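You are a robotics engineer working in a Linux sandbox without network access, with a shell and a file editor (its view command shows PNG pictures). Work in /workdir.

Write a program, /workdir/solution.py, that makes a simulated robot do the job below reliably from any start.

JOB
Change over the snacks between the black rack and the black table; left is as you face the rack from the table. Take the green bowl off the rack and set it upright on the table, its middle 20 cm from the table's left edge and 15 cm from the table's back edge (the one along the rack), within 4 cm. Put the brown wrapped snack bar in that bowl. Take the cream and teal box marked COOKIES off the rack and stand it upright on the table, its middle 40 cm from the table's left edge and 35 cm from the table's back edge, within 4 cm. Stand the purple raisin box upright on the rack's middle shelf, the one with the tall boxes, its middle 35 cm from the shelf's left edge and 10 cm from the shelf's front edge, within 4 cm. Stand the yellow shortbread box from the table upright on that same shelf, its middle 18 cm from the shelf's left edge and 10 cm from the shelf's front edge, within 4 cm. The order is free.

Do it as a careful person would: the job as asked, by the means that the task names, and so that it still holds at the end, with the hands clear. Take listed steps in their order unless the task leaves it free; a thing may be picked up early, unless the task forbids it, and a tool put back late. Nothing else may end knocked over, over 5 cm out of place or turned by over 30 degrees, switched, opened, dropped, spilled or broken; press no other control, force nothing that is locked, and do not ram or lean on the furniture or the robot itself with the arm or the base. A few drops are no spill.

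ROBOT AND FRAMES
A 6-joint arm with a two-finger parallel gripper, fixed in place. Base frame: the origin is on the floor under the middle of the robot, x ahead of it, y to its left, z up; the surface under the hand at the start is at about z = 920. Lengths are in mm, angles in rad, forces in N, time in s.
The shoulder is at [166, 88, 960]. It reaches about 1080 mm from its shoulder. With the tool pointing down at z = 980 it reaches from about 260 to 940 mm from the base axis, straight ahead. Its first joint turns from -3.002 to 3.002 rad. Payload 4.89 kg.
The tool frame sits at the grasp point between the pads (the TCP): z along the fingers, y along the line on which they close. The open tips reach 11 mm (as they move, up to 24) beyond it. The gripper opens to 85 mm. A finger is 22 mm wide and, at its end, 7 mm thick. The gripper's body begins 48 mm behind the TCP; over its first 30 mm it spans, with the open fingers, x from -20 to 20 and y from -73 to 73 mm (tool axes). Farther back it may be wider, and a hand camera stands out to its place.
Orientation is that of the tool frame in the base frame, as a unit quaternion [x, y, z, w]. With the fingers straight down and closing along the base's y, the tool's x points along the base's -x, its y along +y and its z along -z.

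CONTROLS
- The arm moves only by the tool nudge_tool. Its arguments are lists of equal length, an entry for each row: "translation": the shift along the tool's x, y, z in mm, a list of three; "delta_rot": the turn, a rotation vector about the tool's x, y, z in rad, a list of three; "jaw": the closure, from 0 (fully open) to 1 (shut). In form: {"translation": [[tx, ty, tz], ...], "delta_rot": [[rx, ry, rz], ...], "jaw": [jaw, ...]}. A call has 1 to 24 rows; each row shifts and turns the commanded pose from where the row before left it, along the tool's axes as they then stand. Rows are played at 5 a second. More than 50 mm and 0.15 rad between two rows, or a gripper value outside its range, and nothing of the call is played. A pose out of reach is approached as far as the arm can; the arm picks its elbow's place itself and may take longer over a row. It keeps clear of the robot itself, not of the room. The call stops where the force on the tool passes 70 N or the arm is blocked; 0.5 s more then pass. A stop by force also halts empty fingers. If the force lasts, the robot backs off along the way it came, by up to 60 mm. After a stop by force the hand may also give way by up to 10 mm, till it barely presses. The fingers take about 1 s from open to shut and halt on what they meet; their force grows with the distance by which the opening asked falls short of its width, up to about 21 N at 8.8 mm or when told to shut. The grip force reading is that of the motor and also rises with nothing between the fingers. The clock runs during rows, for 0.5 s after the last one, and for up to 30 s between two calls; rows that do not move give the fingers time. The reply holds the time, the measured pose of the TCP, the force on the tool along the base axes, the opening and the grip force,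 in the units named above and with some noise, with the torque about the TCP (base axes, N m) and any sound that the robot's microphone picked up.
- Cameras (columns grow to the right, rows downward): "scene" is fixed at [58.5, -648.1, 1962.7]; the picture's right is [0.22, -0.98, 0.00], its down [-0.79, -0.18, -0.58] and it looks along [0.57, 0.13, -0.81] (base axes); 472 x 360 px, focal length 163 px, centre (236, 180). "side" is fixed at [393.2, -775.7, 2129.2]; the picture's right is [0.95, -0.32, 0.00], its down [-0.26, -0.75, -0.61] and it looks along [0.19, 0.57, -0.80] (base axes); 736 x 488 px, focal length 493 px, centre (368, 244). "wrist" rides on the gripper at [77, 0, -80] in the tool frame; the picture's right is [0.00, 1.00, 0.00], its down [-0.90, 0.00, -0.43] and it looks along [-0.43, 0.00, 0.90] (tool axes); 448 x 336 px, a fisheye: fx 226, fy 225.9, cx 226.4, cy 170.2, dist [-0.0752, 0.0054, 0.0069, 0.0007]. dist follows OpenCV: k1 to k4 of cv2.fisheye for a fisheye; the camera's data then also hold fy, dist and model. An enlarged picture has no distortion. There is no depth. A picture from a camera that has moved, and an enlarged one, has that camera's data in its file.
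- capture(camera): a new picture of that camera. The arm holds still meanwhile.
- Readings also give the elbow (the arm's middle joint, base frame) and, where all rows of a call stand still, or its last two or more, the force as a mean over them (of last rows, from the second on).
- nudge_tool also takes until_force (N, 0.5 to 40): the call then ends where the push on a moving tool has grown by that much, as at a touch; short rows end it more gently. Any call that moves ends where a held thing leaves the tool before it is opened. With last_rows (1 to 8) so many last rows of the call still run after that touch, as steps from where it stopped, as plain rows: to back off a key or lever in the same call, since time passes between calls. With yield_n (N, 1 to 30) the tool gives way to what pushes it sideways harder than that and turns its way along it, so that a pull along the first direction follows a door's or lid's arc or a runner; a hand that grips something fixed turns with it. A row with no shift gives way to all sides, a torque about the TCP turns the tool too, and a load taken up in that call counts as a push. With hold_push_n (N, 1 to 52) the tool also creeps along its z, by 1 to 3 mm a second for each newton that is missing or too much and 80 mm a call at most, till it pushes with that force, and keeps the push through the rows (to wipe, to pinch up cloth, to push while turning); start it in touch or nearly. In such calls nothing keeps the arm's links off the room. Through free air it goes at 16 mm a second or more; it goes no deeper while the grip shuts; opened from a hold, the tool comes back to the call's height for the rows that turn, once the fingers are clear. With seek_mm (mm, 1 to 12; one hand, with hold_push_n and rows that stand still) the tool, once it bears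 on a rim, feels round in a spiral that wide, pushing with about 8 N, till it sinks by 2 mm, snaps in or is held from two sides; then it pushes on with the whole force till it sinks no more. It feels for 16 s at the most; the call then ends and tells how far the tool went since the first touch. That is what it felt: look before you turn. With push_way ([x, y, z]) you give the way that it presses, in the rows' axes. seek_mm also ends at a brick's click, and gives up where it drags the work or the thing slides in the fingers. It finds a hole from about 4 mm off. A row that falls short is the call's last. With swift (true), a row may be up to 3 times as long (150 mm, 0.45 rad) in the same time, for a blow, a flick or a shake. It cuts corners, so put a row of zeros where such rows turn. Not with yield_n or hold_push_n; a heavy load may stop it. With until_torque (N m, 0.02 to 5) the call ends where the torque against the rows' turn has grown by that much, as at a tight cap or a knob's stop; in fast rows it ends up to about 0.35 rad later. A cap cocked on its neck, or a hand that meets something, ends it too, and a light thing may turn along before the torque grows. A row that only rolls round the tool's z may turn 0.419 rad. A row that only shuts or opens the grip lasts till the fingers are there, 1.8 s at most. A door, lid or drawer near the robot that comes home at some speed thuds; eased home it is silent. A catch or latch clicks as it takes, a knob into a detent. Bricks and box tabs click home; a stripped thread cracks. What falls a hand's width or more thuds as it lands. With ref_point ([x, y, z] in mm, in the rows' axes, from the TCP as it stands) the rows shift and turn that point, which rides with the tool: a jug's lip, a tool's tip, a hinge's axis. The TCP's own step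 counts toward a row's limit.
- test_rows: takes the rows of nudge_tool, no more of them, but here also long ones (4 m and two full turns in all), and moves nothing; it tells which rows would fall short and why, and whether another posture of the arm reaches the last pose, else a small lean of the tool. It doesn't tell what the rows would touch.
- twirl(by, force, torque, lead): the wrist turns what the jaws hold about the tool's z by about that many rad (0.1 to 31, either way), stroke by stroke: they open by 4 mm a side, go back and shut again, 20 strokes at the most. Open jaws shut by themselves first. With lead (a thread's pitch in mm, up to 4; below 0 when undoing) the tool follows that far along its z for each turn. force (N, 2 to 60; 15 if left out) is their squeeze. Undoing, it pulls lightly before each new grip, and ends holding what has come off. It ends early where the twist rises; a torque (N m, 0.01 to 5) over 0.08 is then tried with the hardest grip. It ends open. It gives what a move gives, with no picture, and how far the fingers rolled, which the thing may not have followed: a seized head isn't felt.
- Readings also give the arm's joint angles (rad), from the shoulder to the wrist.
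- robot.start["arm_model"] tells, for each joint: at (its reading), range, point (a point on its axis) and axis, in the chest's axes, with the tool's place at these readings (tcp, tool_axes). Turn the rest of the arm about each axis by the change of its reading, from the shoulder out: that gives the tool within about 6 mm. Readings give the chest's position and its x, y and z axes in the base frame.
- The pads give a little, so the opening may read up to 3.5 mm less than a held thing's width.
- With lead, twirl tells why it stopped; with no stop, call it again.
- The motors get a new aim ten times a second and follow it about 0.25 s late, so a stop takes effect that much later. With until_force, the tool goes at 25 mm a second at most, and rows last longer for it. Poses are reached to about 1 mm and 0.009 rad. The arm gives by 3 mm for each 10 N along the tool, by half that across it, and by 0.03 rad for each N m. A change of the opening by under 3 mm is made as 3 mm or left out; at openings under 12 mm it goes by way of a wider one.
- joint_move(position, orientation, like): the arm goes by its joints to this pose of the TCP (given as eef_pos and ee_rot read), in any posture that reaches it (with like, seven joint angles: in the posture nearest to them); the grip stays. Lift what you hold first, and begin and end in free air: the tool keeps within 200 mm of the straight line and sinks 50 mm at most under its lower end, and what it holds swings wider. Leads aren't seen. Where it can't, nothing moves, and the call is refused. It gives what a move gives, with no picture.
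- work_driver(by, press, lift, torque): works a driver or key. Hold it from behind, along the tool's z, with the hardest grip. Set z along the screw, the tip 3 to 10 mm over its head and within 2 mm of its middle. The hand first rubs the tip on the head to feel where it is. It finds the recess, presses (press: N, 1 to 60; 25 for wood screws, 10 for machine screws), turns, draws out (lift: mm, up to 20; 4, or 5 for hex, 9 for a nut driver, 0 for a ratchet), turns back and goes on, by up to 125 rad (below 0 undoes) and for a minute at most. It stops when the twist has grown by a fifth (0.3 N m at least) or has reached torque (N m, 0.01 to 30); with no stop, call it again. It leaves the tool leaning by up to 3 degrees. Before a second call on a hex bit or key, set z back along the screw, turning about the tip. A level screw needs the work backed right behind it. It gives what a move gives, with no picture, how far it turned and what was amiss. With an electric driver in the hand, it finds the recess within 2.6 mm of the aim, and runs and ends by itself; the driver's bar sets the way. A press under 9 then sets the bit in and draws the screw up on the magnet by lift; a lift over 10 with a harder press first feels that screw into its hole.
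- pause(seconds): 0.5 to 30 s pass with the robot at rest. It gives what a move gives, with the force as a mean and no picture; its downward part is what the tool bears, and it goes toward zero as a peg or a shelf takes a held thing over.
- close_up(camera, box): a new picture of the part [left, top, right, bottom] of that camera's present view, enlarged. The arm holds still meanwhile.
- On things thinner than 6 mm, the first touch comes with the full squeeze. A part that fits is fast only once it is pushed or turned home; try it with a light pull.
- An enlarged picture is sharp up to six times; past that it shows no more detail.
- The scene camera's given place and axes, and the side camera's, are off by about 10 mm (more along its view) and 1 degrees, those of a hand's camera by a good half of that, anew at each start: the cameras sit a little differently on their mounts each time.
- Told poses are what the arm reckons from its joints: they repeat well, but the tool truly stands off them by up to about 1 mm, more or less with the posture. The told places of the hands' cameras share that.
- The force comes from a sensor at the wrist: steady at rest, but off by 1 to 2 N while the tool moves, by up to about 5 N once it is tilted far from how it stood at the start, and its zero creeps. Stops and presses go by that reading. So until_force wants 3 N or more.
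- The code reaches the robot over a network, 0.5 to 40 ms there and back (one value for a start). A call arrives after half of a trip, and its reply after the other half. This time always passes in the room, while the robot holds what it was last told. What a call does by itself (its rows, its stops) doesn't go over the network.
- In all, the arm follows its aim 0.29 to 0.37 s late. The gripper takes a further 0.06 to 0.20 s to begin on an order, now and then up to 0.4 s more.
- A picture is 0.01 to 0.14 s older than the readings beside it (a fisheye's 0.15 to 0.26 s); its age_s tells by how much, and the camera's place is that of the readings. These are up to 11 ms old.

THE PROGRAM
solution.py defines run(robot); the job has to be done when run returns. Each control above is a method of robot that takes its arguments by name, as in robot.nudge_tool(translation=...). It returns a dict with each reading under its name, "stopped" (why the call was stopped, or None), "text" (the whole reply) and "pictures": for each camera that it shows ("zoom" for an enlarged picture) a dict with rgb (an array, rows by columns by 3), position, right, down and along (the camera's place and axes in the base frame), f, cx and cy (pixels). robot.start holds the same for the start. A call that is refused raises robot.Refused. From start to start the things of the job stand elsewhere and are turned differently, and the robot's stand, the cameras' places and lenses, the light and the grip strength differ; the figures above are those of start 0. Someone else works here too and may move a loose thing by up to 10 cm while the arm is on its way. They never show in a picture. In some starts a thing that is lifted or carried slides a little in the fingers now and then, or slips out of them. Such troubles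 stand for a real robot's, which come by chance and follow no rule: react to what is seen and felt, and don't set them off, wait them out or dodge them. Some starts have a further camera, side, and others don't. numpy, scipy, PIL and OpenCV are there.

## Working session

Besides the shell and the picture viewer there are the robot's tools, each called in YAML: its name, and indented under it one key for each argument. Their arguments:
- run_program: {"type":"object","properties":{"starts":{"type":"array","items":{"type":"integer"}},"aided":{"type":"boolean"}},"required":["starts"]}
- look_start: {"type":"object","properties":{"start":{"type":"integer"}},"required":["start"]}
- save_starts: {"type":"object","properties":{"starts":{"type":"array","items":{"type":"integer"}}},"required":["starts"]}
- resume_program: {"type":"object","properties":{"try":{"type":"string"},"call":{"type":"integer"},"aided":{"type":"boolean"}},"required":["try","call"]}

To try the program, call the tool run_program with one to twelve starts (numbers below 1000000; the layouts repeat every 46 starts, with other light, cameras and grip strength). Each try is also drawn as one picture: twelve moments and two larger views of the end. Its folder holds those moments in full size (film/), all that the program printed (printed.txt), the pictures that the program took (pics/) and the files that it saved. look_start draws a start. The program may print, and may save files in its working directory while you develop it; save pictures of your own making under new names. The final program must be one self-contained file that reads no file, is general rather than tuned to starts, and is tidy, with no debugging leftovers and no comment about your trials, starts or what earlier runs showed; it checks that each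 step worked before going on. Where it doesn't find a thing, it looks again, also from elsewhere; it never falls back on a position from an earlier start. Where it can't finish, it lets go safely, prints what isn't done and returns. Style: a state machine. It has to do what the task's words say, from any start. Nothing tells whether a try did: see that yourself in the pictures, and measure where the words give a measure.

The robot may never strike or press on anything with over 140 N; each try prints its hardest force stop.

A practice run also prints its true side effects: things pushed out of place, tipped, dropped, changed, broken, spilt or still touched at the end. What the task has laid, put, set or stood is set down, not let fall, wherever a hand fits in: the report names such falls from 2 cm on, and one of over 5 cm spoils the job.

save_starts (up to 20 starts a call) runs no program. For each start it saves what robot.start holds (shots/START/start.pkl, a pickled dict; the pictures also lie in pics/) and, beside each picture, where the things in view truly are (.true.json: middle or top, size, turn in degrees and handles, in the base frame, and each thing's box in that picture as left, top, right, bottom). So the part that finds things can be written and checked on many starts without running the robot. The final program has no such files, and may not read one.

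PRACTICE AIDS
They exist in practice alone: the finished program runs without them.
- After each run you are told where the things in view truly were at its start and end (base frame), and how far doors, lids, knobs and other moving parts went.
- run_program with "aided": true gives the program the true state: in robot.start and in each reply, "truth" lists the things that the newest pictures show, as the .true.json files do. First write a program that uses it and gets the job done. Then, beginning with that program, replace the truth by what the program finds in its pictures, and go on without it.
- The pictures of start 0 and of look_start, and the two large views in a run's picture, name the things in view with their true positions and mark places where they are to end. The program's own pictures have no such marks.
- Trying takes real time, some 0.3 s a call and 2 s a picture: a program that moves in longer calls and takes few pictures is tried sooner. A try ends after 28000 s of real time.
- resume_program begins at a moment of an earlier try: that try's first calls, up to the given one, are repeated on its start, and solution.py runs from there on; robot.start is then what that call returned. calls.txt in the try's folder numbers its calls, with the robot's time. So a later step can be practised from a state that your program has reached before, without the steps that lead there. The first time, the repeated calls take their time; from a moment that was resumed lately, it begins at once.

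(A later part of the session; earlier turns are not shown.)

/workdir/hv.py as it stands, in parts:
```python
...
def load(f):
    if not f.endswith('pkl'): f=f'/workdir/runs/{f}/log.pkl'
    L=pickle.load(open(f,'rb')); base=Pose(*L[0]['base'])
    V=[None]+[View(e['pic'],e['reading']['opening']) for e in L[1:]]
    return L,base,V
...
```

run_program:
  starts: [140,146,150,151,154,157,158,162,167,175,178,182]
  aided: true

```text
start 140: the program ran to its end; ended at 495 s after 204 calls; force stops 0; side effects: none; picture: runs/032_start140/film.png
truly, at the start (base frame, mm): bowl middle [822.0, -92.0, 1290.0], turned -45.0 degrees; black table top [745.0, -764.0, 920.0], turned -45.0 degrees; cookie box middle [903.0, -246.0, 1327.0], turned -50.0 degrees; raisin box middle [496.0, -336.0, 987.0], turned -141.0 degrees; rack's box shelf top [1012.0, 47.0, 1265.0], turned -45.0 degrees; shortbread box middle [759.0, -481.0, 957.0], turned -38.0 degrees; snack bar middle [694.0, -229.0, 931.0], turned 36.0 degrees
truly, at the end (base frame, mm): bowl middle [556.0, -197.0, 945.0], turned 103.0 degrees; black table top [745.0, -764.0, 920.0], turned -45.0 degrees; cookie box middle [552.0, -480.0, 982.0], turned -135.0 degrees; raisin box middle [806.0, -42.0, 1332.0], turned -145.0 degrees; rack's box shelf top [1012.0, 47.0, 1265.0], turned -45.0 degrees; shortbread box middle [675.0, 67.0, 1302.0], turned 45.0 degrees; snack bar middle [548.0, -197.0, 960.0], turned 0.0 degrees; mug middle [825.0, -161.0, 1614.0], turned -98.0 degrees; bowl middle [947.0, -268.0, 1602.0], turned -45.0 degrees; kettle corn box middle [1081.0, -326.0, 1345.0], turned 41.0 degrees
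truly, parts that move: left table drawer slides from 0 (shut) to 330 (open) mm: 0 at the start, 0 to 0 on the way, 0 at the end
All done.
t 495 real 462 pics 45 room [-0.4  0.4  0.1]

start 146: the program ran to its end; ended at 532 s after 216 calls; force stops 0; side effects: none; picture: runs/032_start146/film.png
truly, at the start (base frame, mm): bowl middle [833.0, 14.0, 1290.0], turned 30.0 degrees; black table top [815.0, -694.0, 920.0], turned -45.0 degrees; cookie box middle [1052.0, -120.0, 1327.0], turned 2.0 degrees; raisin box middle [559.0, -271.0, 987.0], turned -49.0 degrees; rack's box shelf top [1083.0, 118.0, 1265.0], turned -45.0 degrees; shortbread box middle [803.0, -442.0, 957.0], turned -168.0 degrees; snack bar middle [855.0, -259.0, 931.0], turned 77.0 degrees
truly, at the end (base frame, mm): bowl middle [623.0, -126.0, 945.0], turned 141.0 degrees; black table top [815.0, -694.0, 920.0], turned -45.0 degrees; cookie box middle [603.0, -427.0, 982.0], turned -131.0 degrees; raisin box middle [873.0, 29.0, 1332.0], turned 5.0 degrees; rack's box shelf top [1083.0, 118.0, 1265.0], turned -45.0 degrees; shortbread box middle [753.0, 149.0, 1302.0], turned -135.0 degrees; snack bar middle [615.0, -124.0, 959.0], turned -15.0 degrees; mug middle [896.0, -90.0, 1614.0], turned -98.0 degrees; bowl middle [1018.0, -197.0, 1602.0], turned -45.0 degrees
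  PLAY carry stopped in row 18: the held thing left the tool; the command [ 398.7 -297.7 1063.8] aim [ 400. -287. 1056.] 
carry: the cookie box has left the fingers
All done.
t 532 real 465 pics 47 room [-0.3  1.3 -0.1]

start 150: the program ran to its end; ended at 556 s after 233 calls; force stops 0; side effects: none; picture: runs/032_start150/film.png
truly, at the start (base frame, mm): bowl middle [879.0, 18.0, 1290.0], turned -93.0 degrees; black table top [744.0, -765.0, 920.0], turned -45.0 degrees; cookie box middle [948.0, -208.0, 1327.0], turned -112.0 degrees; raisin box middle [433.0, -386.0, 987.0], turned -94.0 degrees; rack's box shelf top [1012.0, 47.0, 1265.0], turned -45.0 degrees; shortbread box middle [681.0, -571.0, 957.0], turned -100.0 degrees; snack bar middle [879.0, -412.0, 931.0], turned -21.0 degrees
truly, at the end (base frame, mm): bowl middle [554.0, -194.0, 945.0], turned 4.0 degrees; black table top [744.0, -765.0, 920.0], turned -45.0 degrees; cookie box middle [552.0, -480.0, 982.0], turned -145.0 degrees; raisin box middle [805.0, -43.0, 1332.0], turned 5.0 degrees; rack's box shelf top [1012.0, 47.0, 1265.0], turned -45.0 degrees; shortbread box middle [685.0, 78.0, 1302.0], turned 45.0 degrees; snack bar middle [547.0, -190.0, 959.0], turned -30.0 degrees; mug middle [825.0, -161.0, 1614.0], turned -98.0 degrees; bowl middle [947.0, -268.0, 1602.0], turned -45.0 degrees; kettle corn box middle [1081.0, -326.0, 1345.0], turned 41.0 degrees
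All done.
t 556 real 502 pics 48 room [0.1 0.2 0.1]

start 151: the program ran to its end; ended at 563 s after 237 calls; force stops 0; side effects: none; picture: runs/032_start151/film.png
truly, at the start (base frame, mm): bowl middle [837.0, 5.0, 1290.0], turned 37.0 degrees; black table top [815.0, -694.0, 920.0], turned -45.0 degrees; cookie box middle [1069.0, -79.0, 1327.0], turned 28.0 degrees; raisin box middle [565.0, -303.0, 987.0], turned 39.0 degrees; rack's box shelf top [1083.0, 118.0, 1265.0], turned -45.0 degrees; shortbread box middle [830.0, -398.0, 957.0], turned 164.0 degrees; snack bar middle [906.0, -244.0, 931.0], turned -49.0 degrees
truly, at the end (base frame, mm): bowl middle [615.0, -124.0, 945.0], turned 143.0 degrees; black table top [815.0, -694.0, 920.0], turned -45.0 degrees; cookie box middle [619.0, -408.0, 982.0], turned 55.0 degrees; raisin box middle [872.0, 27.0, 1332.0], turned 45.0 degrees; rack's box shelf top [1083.0, 118.0, 1265.0], turned -45.0 degrees; shortbread box middle [745.0, 140.0, 1302.0], turned -135.0 degrees; snack bar middle [605.0, -121.0, 959.0], turned -15.0 degrees; mug middle [896.0, -90.0, 1614.0], turned -98.0 degrees; bowl middle [1018.0, -197.0, 1602.0], turned -45.0 degrees; kettle corn box middle [1152.0, -255.0, 1345.0], turned 41.0 degrees
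truly, parts that move: pastry box flap turns from 0 (shut) to 170 (open) degrees: -0 at the start, -0 to -0 on the way, -0 at the end; left table drawer slides from 0 (shut) to 330 (open) mm: 0 at the start, 0 to 0 on the way, 0 at the end
  down cookie box dz 23
  down raisin box dz 29
take: the fingers did not close on the snack bar
All done.
t 563 real 497 pics 50 room [ 1.7 -0.3  0.1]

start 154: the program ran to its end; ended at 747 s after 280 calls; force stops 0; side effects: none; picture: runs/032_start154/film.png
truly, at the start (base frame, mm): bowl middle [817.0, 36.0, 1290.0], turned -151.0 degrees; black table top [815.0, -694.0, 920.0], turned -45.0 degrees; cookie box middle [1039.0, -104.0, 1327.0], turned 55.0 degrees; raisin box middle [551.0, -262.0, 987.0], turned -85.0 degrees; rack's box shelf top [1083.0, 118.0, 1265.0], turned -45.0 degrees; shortbread box middle [813.0, -443.0, 957.0], turned 66.0 degrees; snack bar middle [762.0, -304.0, 931.0], turned -13.0 degrees
truly, at the end (base frame, mm): bowl middle [621.0, -121.0, 945.0], turned -40.0 degrees; cookie box middle [624.0, -408.0, 982.0], turned 36.0 degrees; raisin box middle [876.0, 30.0, 1332.0], turned 5.0 degrees; rack's box shelf top [1083.0, 118.0, 1265.0], turned -45.0 degrees; shortbread box middle [755.0, 152.0, 1302.0], turned -105.0 degrees; snack bar middle [611.0, -119.0, 959.0], turned -15.0 degrees; mug middle [896.0, -90.0, 1614.0], turned -98.0 degrees; bowl middle [1018.0, -197.0, 1602.0], turned -45.0 degrees; kettle corn box middle [1152.0, -255.0, 1345.0], turned 41.0 degrees
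truly, parts that move: pastry box flap turns from 0 (shut) to 170 (open) degrees: -0 at the start, -0 to -0 on the way, -0 at the end
  down cookie box dz 14
  down cookie box dz 13
take: the fingers did not close on the snack bar
All done.
t 747 real 721 pics 59 room [ 1.2 -1.5 -0.1]

start 157: the program ran to its end; ended at 511 s after 210 calls; force stops 0; side effects: none; picture: runs/032_start157/film.png
truly, at the start (base frame, mm): bowl middle [802.0, -49.0, 1290.0], turned -82.0 degrees; black table top [745.0, -764.0, 920.0], turned -45.0 degrees; cookie box middle [968.0, -205.0, 1327.0], turned -5.0 degrees; raisin box middle [448.0, -362.0, 987.0], turned -125.0 degrees; rack's box shelf top [1012.0, 47.0, 1265.0], turned -45.0 degrees; shortbread box middle [725.0, -532.0, 957.0], turned 12.0 degrees; snack bar middle [815.0, -398.0, 931.0], turned -42.0 degrees
truly, at the end (base frame, mm): bowl middle [551.0, -194.0, 945.0], turned 40.0 degrees; black table top [745.0, -764.0, 920.0], turned -45.0 degrees; cookie box middle [550.0, -479.0, 982.0], turned -125.0 degrees; raisin box middle [802.0, -40.0, 1332.0], turned -145.0 degrees; rack's box shelf top [1012.0, 47.0, 1265.0], turned -45.0 degrees; shortbread box middle [684.0, 81.0, 1302.0], turned 45.0 degrees; snack bar middle [545.0, -188.0, 959.0], turned -30.0 degrees; mug middle [825.0, -161.0, 1614.0], turned -98.0 degrees; bowl middle [947.0, -268.0, 1602.0], turned -45.0 degrees; kettle corn box middle [1081.0, -326.0, 1345.0], turned 41.0 degrees
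truly, parts that move: left table drawer slides from 0 (shut) to 330 (open) mm: 0 at the start, 0 to 0 on the way, 0 at the end
All done.
t 511 real 461 pics 45 room [ 2.2  0.3 -0. ]

start 158: the program ran to its end; ended at 692 s after 274 calls; force stops 0; side effects: none; picture: runs/032_start158/film.png
truly, at the start (base frame, mm): bowl middle [725.0, -91.0, 1290.0], turned -126.0 degrees; black table top [674.0, -764.0, 920.0], turned -45.0 degrees; cookie box middle [860.0, -215.0, 1327.0], turned 19.0 degrees; raisin box middle [313.0, -377.0, 987.0], turned 142.0 degrees; rack's box shelf top [941.0, 47.0, 1265.0], turned -45.0 degrees; shortbread box middle [615.0, -570.0, 957.0], turned -145.0 degrees; snack bar middle [700.0, -382.0, 931.0], turned 162.0 degrees; mug middle [754.0, -161.0, 1614.0], turned -98.0 degrees
truly, at the end (base frame, mm): bowl middle [479.0, -199.0, 945.0], turned -23.0 degrees; black table top [674.0, -764.0, 920.0], turned -45.0 degrees; cookie box middle [481.0, -479.0, 982.0], turned 26.0 degrees; raisin box middle [313.0, -377.0, 987.0], turned 142.0 degrees; rack's box shelf top [941.0, 47.0, 1265.0], turned -45.0 degrees; shortbread box middle [610.0, 80.0, 1302.0], turned -85.0 degrees; snack bar middle [471.0, -195.0, 959.0], turned 150.0 degrees; camera power brick middle [149.0, -368.0, 935.0], turned -45.0 degrees; camera low-voltage lead middle [173.0, -262.0, 913.0]
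  PLAY approach stopped in row 17: the arm was blocked (upper arm on somethi [ 121.6 -393.  1078.5] aim [ 121.8 -398.  1078. ] 
approach: stopped in row 17: the arm was blocked (upper arm on something outside); the commanded pose is now the measured one
  PLAY approach stopped in row 21: the arm was blocked (upper arm on somethi [ 123.2 -393.1 1080. ] aim [ 122.9 -397.4 1078. ] 
approach: stopped in row 21: the arm was blocked (upper arm on something outside); the commanded pose is now the measured one
  PLAY approach stopped in row 13: the arm was blocked (upper arm on somethi [ 114.6 -395.6 1092. ] aim [ 122.9 -396.7 1078. ] 
approach: stopped in row 13: the arm was blocked (upper arm on something outside); the commanded pose is now the measured one
  PLAY approach stopped in row 16: the arm was blocked (upper arm on somethi [ 120.2 -393.3 1079.6] aim [ 121.1 -397.5 1078. ] 
approach: stopped in row 16: the arm was blocked (upper arm on something outside); the commanded pose is now the measured one
  PLAY approach stopped in row 22: the arm was blocked (upper arm on somethi [ 122.7 -391.3 1078.7] aim [ 122.2 -396.3 1078. ] 
approach: stopped in row 22: the arm was blocked (upper arm on something outside); the commanded pose is now the measured one
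  PLAY approach stopped in row 15: the arm was blocked (upper arm on somethi [ 116.8 -395.8 1087.6] aim [ 122.9 -396.8 1078. ] 
approach: stopped in row 15: the arm was blocked (upper arm on something outside); the commanded pose is now the measured one
  PLAY approach stopped in row 17: the arm was blocked (upper arm on somethi [ 121.6 -393.9 1078.3] aim [ 121.8 -398.7 1078. ] 
approach: stopped in row 17: the arm was blocked (upper arm on something outside); the commanded pose is now the measured one
  PLAY approach stopped in row 22: the arm was blocked (upper arm on somethi [ 122.2 -393.7 1079.8] aim [ 122.9 -397.5 1078. ] 
approach: stopped in row 22: the arm was blocked (upper arm on something outside); the commanded pose is now the measured one
Not done: raisin box
t 692 real 586 pics 56 room [ 1.1  2.3 -0.2]

start 162: the program ran to its end; ended at 562 s after 231 calls; force stops 0; side effects: none; picture: runs/032_start162/film.png
truly, at the start (base frame, mm): bowl middle [875.0, -81.0, 1290.0], turned -151.0 degrees; black table top [780.0, -800.0, 920.0], turned -45.0 degrees; cookie box middle [1040.0, -177.0, 1327.0], turned -3.0 degrees; raisin box middle [469.0, -364.0, 987.0], turned -132.0 degrees; rack's box shelf top [1048.0, 12.0, 1265.0], turned -45.0 degrees; shortbread box middle [790.0, -521.0, 957.0], turned 119.0 degrees; snack bar middle [846.0, -455.0, 931.0], turned -36.0 degrees
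truly, at the end (base frame, mm): bowl middle [586.0, -229.0, 945.0], turned -34.0 degrees; cookie box middle [589.0, -509.0, 982.0], turned -125.0 degrees; raisin box middle [839.0, -76.0, 1332.0], turned -145.0 degrees; rack's box shelf top [1048.0, 12.0, 1265.0], turned -45.0 degrees; shortbread box middle [721.0, 47.0, 1302.0], turned -135.0 degrees; snack bar middle [577.0, -222.0, 958.0], turned -30.0 degrees; mug middle [860.0, -197.0, 1614.0], turned -98.0 degrees; bowl middle [982.0, -303.0, 1602.0], turned -45.0 degrees
  follow 13 green bowl [-42. -29.   0.] err [-39.1  29.9   0. ]
The green bowl is not where it was.
  down cookie box dz 41
All done.
t 562 real 495 pics 50 room [ 2.  -1.2  0.1]

start 167: the program ran to its end; ended at 586 s after 240 calls; force stops 0; side effects: none; picture: runs/032_start167/film.png
truly, at the start (base frame, mm): bowl middle [902.0, 94.0, 1290.0], turned 81.0 degrees; black table top [815.0, -694.0, 920.0], turned -45.0 degrees; cookie box middle [957.0, -171.0, 1327.0], turned -52.0 degrees; raisin box middle [541.0, -299.0, 987.0], turned 66.0 degrees; rack's box shelf top [1083.0, 118.0, 1265.0], turned -45.0 degrees; shortbread box middle [753.0, -486.0, 957.0], turned 21.0 degrees; snack bar middle [837.0, -258.0, 931.0], turned -17.0 degrees
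truly, at the end (base frame, mm): bowl middle [624.0, -124.0, 945.0], turned -170.0 degrees; black table top [815.0, -694.0, 920.0], turned -45.0 degrees; cookie box middle [622.0, -410.0, 982.0], turned -125.0 degrees; raisin box middle [876.0, 32.0, 1332.0], turned 46.0 degrees; rack's box shelf top [1083.0, 118.0, 1265.0], turned -45.0 degrees; shortbread box middle [755.0, 151.0, 1302.0], turned 45.0 degrees; snack bar middle [616.0, -121.0, 959.0], turned -15.0 degrees; mug middle [896.0, -90.0, 1614.0], turned -98.0 degrees; bowl middle [1018.0, -197.0, 1602.0], turned -45.0 degrees; kettle corn box middle [1152.0, -255.0, 1345.0], turned 41.0 degrees
  PLAY choose None [ 358.3 -241.4 1039.3] aim [ 363.5 -247.9 1047.9] ([-0.35, 0.55, 1.42, 1.91, 2.59, 1.38], ": [-0.16, -0.05, 0.09]\nopening: 85.3\ngrasp_force: 0.1\njoint angles: [-0.354, 0.548, 0.0, 1.419, 1.909, 2.59, 1.375]\nelbow: [269.9, -70.1, 1323.1]\njoints allow a turn about the tool's z of: [1.571, 0.0]\nchest position: [0.0, -0.1, 960.0]\nchest axes: [[1.0, 0.0, 0.0], [0.0, 1.0, 0.0], [0.0, 0.0, 1.0]]")
choose: row 1 steps farther than a row can; nothing moved
take: the fingers did not close on the snack bar
All done.
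t 586 real 522 pics 50 room [ 1.7 -1.  -0.1]

start 175: the program ran to its end; ended at 529 s after 212 calls; force stops 0; side effects: none; picture: runs/032_start175/film.png
truly, at the start (base frame, mm): bowl middle [783.0, 88.0, 1290.0], turned 140.0 degrees; black table top [744.0, -623.0, 920.0], turned -45.0 degrees; cookie box middle [982.0, -29.0, 1327.0], turned 111.0 degrees; raisin box middle [500.0, -186.0, 987.0], turned -70.0 degrees; rack's box shelf top [1012.0, 188.0, 1265.0], turned -45.0 degrees; shortbread box middle [759.0, -330.0, 957.0], turned 133.0 degrees; snack bar middle [716.0, -42.0, 931.0], turned -39.0 degrees
truly, at the end (base frame, mm): bowl middle [550.0, -60.0, 945.0], turned -72.0 degrees; black table top [744.0, -623.0, 920.0], turned -45.0 degrees; cookie box middle [546.0, -347.0, 982.0], turned 44.0 degrees; raisin box middle [799.0, 97.0, 1332.0], turned 5.0 degrees; rack's box shelf top [1012.0, 188.0, 1265.0], turned -45.0 degrees; shortbread box middle [685.0, 219.0, 1302.0], turned -135.0 degrees; snack bar middle [548.0, -50.0, 959.0], turned -76.0 degrees; mug middle [825.0, -20.0, 1614.0], turned -98.0 degrees; bowl middle [947.0, -127.0, 1602.0], turned -45.0 degrees
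truly, parts that move: pastry box flap turns from 0 (shut) to 170 (open) degrees: -0 at the start, -0 to -0 on the way, -0 at the end; left table drawer slides from 0 (shut) to 330 (open) mm: 0 at the start, 0 to 0 on the way, 0 at the end
  PLAY take stopped in row 3: the held thing left the tool; the commande [ 427.9  199.4 1338.9] aim [ 427.6  199.5 1339.8] 
  down raisin box dz 17
All done.
t 529 real 490 pics 45 room [-1.4  1.1 -0. ]

start 178: the program ran to its end; ended at 503 s after 204 calls; force stops 0; side effects: none; picture: runs/032_start178/film.png
truly, at the start (base frame, mm): bowl middle [693.0, -22.0, 1290.0], turned -109.0 degrees; black table top [674.0, -764.0, 920.0], turned -45.0 degrees; cookie box middle [919.0, -179.0, 1327.0], turned 0.0 degrees; raisin box middle [347.0, -401.0, 987.0], turned -4.0 degrees; rack's box shelf top [941.0, 47.0, 1265.0], turned -45.0 degrees; shortbread box middle [621.0, -547.0, 957.0], turned 21.0 degrees; snack bar middle [727.0, -324.0, 931.0], turned 136.0 degrees; mug middle [754.0, -161.0, 1614.0], turned -98.0 degrees
truly, at the end (base frame, mm): bowl middle [481.0, -193.0, 945.0], turned 10.0 degrees; black table top [674.0, -764.0, 920.0], turned -45.0 degrees; cookie box middle [481.0, -478.0, 982.0], turned -135.0 degrees; raisin box middle [734.0, -37.0, 1332.0], turned -135.0 degrees; rack's box shelf top [941.0, 47.0, 1265.0], turned -45.0 degrees; shortbread box middle [614.0, 87.0, 1302.0], turned 75.0 degrees; snack bar middle [475.0, -187.0, 959.0], turned 150.0 degrees; mug middle [754.0, -161.0, 1614.0], turned -98.0 degrees; bowl middle [876.0, -268.0, 1602.0], turned -45.0 degrees
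All done.
t 503 real 477 pics 45 room [ 2.4 -0.3 -0.1]

start 182: the program ran to its end; ended at 514 s after 212 calls; force stops 0; side effects: none; picture: runs/032_start182/film.png
truly, at the start (base frame, mm): bowl middle [830.0, -55.0, 1290.0], turned -48.0 degrees; black table top [709.0, -800.0, 920.0], turned -45.0 degrees; cookie box middle [961.0, -162.0, 1327.0], turned 44.0 degrees; raisin box middle [412.0, -390.0, 987.0], turned 139.0 degrees; rack's box shelf top [977.0, 12.0, 1265.0], turned -45.0 degrees; shortbread box middle [686.0, -544.0, 957.0], turned 45.0 degrees; snack bar middle [641.0, -332.0, 931.0], turned -138.0 degrees
truly, at the end (base frame, mm): bowl middle [515.0, -235.0, 945.0], turned 53.0 degrees; black table top [709.0, -800.0, 920.0], turned -45.0 degrees; cookie box middle [516.0, -515.0, 982.0], turned 45.0 degrees; raisin box middle [768.0, -81.0, 1332.0], turned -155.0 degrees; rack's box shelf top [977.0, 12.0, 1265.0], turned -45.0 degrees; shortbread box middle [650.0, 42.0, 1302.0], turned 85.0 degrees; snack bar middle [507.0, -232.0, 959.0], turned 165.0 degrees; mug middle [790.0, -197.0, 1614.0], turned -98.0 degrees; bowl middle [911.0, -303.0, 1602.0], turned -45.0 degrees
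truly, parts that move: pastry box flap turns from 0 (shut) to 170 (open) degrees: -0 at the start, -0 to -0 on the way, -0 at the end
  PLAY approach None [ 139.9 -337.7 1042.3] aim [ 139.6 -343.9 1035.5] ([-1.71, -0.44, 2.78, 3.16, 0.68, -0.66], "0, 1345.0]\nout of reach, approached as far as the arm can: row 15 (row 15: the arm would meet the robot's body; short by 4.0 mm and 0.017 rad)\njoints allow a turn about the tool's z of: [3.665, -2.269]\nchest position: [-0.1, 0.0, 959.9]\nchest axes: [[1.0, 0.0, 0.0], [0.0, 1.0, 0.0], [0.0, 0.0, 1.0]]")
All done.
t 514 real 462 pics 45 room [-0.2  1.2  0.3]
```

```bash
cd /workdir && for s in 151 154 167; do grep -A7 "PLAN snack" runs/032_start$s/notes.txt | cut -c1-150; done; grep -A8 "PLAN cookie" runs/032_start175/notes.txt | cut -c1-150; grep "PLAN rais" runs/032_start158/notes.txt | head -2; grep -B2 "PLAY choose" runs/032_start167/notes.txt | cut -c1-130; python - <<'EOF'
import pickle
s=pickle.load(open('/workdir/shots/0/start.pkl','rb')); print(s['arm_model']['range'])
EOF
```

```text
[409] PLAN snack bar az6 dip75 cam-0.3 cost14 lowFalse to [ 189. -156.  964.]
[415]   follow 35 snack bar same err [0.1 1.9 0.3]
[421]    ask 38.2 38.4 0.6
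[422]    ask 30.8 31.2 0.2
[444]   search 37 snack bar 2 merit 2.20 [415. -52. 930.] yaw 8 tilt 0 err [1.  1.5 0.2]
[457]   search 39 green bowl 2 merit 2.13 [ 194. -153.  944.] yaw 0 tilt 0 err [-1.7 -1.8  0. ]
[457] PLAN snack bar az8 dip90 cam-0.0 cost0 lowFalse to [ 188. -157.  964.]
[468]   follow 40 snack bar same err [1.  1.5 0.2]
[473]    ask 38.2 38.4 0.0
[475]    ask 30.8 33.6 6.6
[475] took 33.6 6.6 give 0.29
[482]   follow 41 green bowl same err [-1.7 -1.8  0. ]
[488] down dz -10.2 [-0.8 -1.3 -0.7] 33.6 9.8
[510]   search 43 green bowl 2 merit 1.50 [ 198. -150.  944.] yaw 0 tilt 0 err [-4.3 -2.7  0. ]
[471] PLAN snack bar az32 dip90 cam-0.0 cost0 lowFalse to [ 185. -154.  964.]
[478]   follow 37 snack bar same err [ 0.4  0.8 -0.2]
[483]    ask 38.2 38.0 0.0
[485]    ask 30.4 30.0 0.0
[509]   search 39 snack bar 2 merit 2.22 [ 405. -113.  930.] yaw 32 tilt 0 err [ 0.5  2.2 -0.4]
[525]   search 41 shortbread box 2 merit 2.11 [ 558. -239.  958.] yaw 112 tilt 0 err [1.5 1.  0.8]
[565]   search 43 green bowl 2 merit 2.10 [ 194. -149.  944.] yaw 0 tilt 0 err [-0.   2.3  0. ]
[565] PLAN snack bar az32 dip90 cam-0.0 cost0 lowFalse to [ 187. -153.  964.]
[576]   follow 44 snack bar same err [ 0.5  2.2 -0.4]
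[582]    ask 38.2 38.0 0.1
[583]    ask 30.4 33.5 11.6
[583] took 33.5 11.6 give 0.33
[590]   follow 45 green bowl same err [-0.   2.3  0. ]
[597] down dz -9.2 [ 0.1  0.4 -0.8] 33.5 11.2
[614]   search 47 green bowl 2 merit 1.51 [ 199. -145.  944.] yaw 0 tilt 0 err [2.9 2.7 0. ]
[432] PLAN snack bar az27 dip90 cam-0.0 cost0 lowFalse to [ 192. -151.  964.]
[438]   follow 35 snack bar same err [-0.3  1.  -0.5]
[444]    ask 38.2 38.2 0.0
[446]    ask 29.4 29.9 0.0
[468]   search 37 snack bar 2 merit 2.11 [ 436. -180.  930.] yaw 33 tilt 0 err [-0.6  0.7 -0.2]
[480]   search 39 green bowl 2 merit 2.03 [ 199. -147.  944.] yaw 110 tilt 0 err [-2.8 -0.1  0. ]
[480] PLAN snack bar az33 dip90 cam-0.0 cost0 lowFalse to [ 192. -151.  964.]
[488]   follow 40 snack bar same err [-0.6  0.7 -0.2]
[493]    ask 38.2 38.2 0.1
[495]    ask 29.4 33.5 11.4
[495] took 33.5 11.4 give 0.43
[502]   follow 41 green bowl same err [-2.8 -0.1  0. ]
[509] down dz -5.5 [0.7 1.  0.5] 33.5 11.4
[526]   search 43 green bowl 2 merit 1.53 [ 204. -144.  944.] yaw 110 tilt 0 err [-5.2  0.8  0. ]
[165] PLAN cookie box az0 dip27 cam-0.9 cost53 lowFalse to [ 400. -350.  982.]
[181]   follow 18 cookie box same err [-1.9  0.1  0.4]
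[187]   PLAY take stopped in row 3: the held thing left the tool; the commande [ 427.9  199.4 1338.9] aim [ 427.6  199.5 1339.8] 
[188]    ask 39.3 39.8 0.5
[190]    ask 30.1 33.9 10.6
[190] took 33.9 10.6 give 0.36
[218] down dz 0.5 [-1.8  2.2  1.2] 33.9 10.7
[246]   search 20 cookie box 2 merit 2.08 [ 402. -357.  982.] yaw 89 tilt 0 err [ 0.8 -1.9 -0.5]
[264]   search 22 shortbread box 2 merit 2.13 [ 541. -195.  958.] yaw -2 tilt 0 err [-1.8 -0.7 -0.3]
[311] PLAN raisin box az-1 dip35 cam-0.8 cost27 lowFalse to [ 269.  139. 1332.]
[351] PLAN raisin box az-1 dip35 cam-0.8 cost28 lowFalse to [ 269.  139. 1332.]
[190] took 33.5 12.3 give 0.43
[210] down dz 0.6 [0.6 0.8 0.2] 33.5 12.7
[222]   PLAY choose None [ 358.3 -241.4 1039.3] aim [ 363.5 -247.9 1047.9] ([-0.35, 0.55, 1.42, 1.91, 2.59, 1.38], ": [-0.16, -0.0
[[-2.96706, 2.96706], [-1.65806, 1.95477], [0.0, 0.0], [0.03491, 2.86234], [-1.15192, 4.76475], [-2.96706, 2.96706], [-3.05433, 3.05433]]
```

View /workdir/runs/032_start158/film.png

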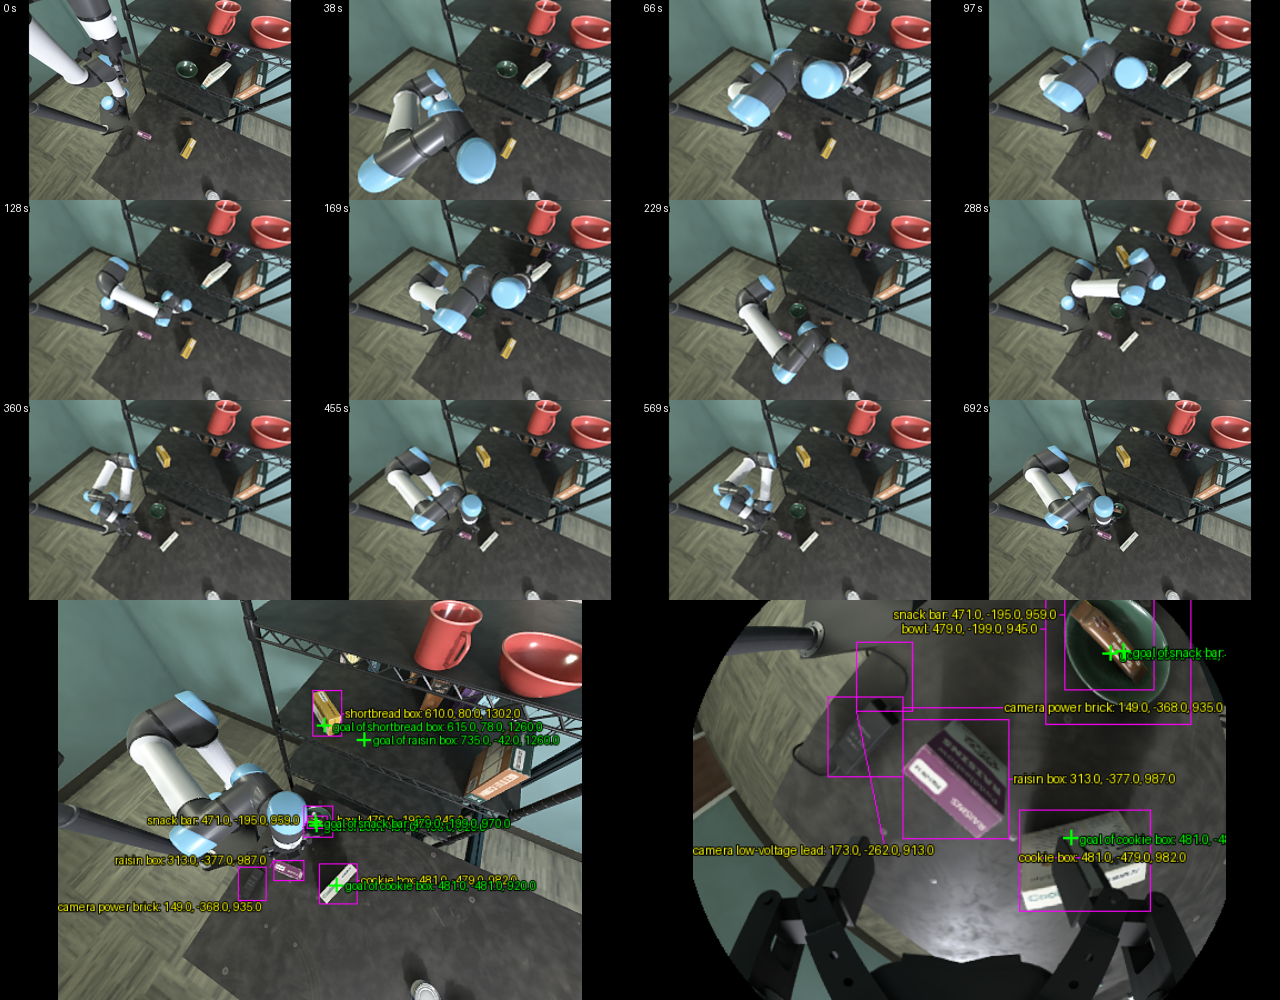

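```bash
cd /workdir; ls; wc -l src/*.py; cat mk.sh
```

```text
__pycache__
c1.py
cal0.py
camlib.py
cols.npy
d1.py
dev_tail.py
dev_truth_eyes.py
dx0_0.npy
dx0_1.npy
e1.py
e2.py
e3.py
ed.py
ex_base.py
exp_base.py
f1.py
f2.py
f3.py
f4.py
f5.py
g1.py
hv.py
k1.py
kin0.py
lay.py
m1.py
m2.py
m3.py
mk.sh
mk_aided.sh
mont.py
mounts.pkl
o1.py
o1.txt
o2.txt
offl.py
p1.py
p1a.txt
p1b.sh
p1b.txt
p2.py
p3.py
peek.py
peek2.py
pics
r1.py
r2.py
r3.py
r4.py
r5.py
r6.py
room0.py
runs
sc.py
shots
showlog.py
sl.py
solution.py
src
src_ctx3
start0
t1.py
t2.pkl
t2.py
t2s.py
t3.py
t4.py
t5.py
t6.py
t7.py
t8.py
t9.pkl
t9.py
tab.py
tab2.py
v
v1.py
   24 src/00_head.py
  277 src/10_arm.py
  149 src/15_room.py
  223 src/20_motion.py
  290 src/30_plan.py
  148 src/40_eyes.py
   83 src/42_fit.py
   88 src/44_find.py
  104 src/46_sight.py
  310 src/50_job.py
 1696 total
cat src/*.py dev_tail.py > solution.py; python -m py_compile solution.py
```

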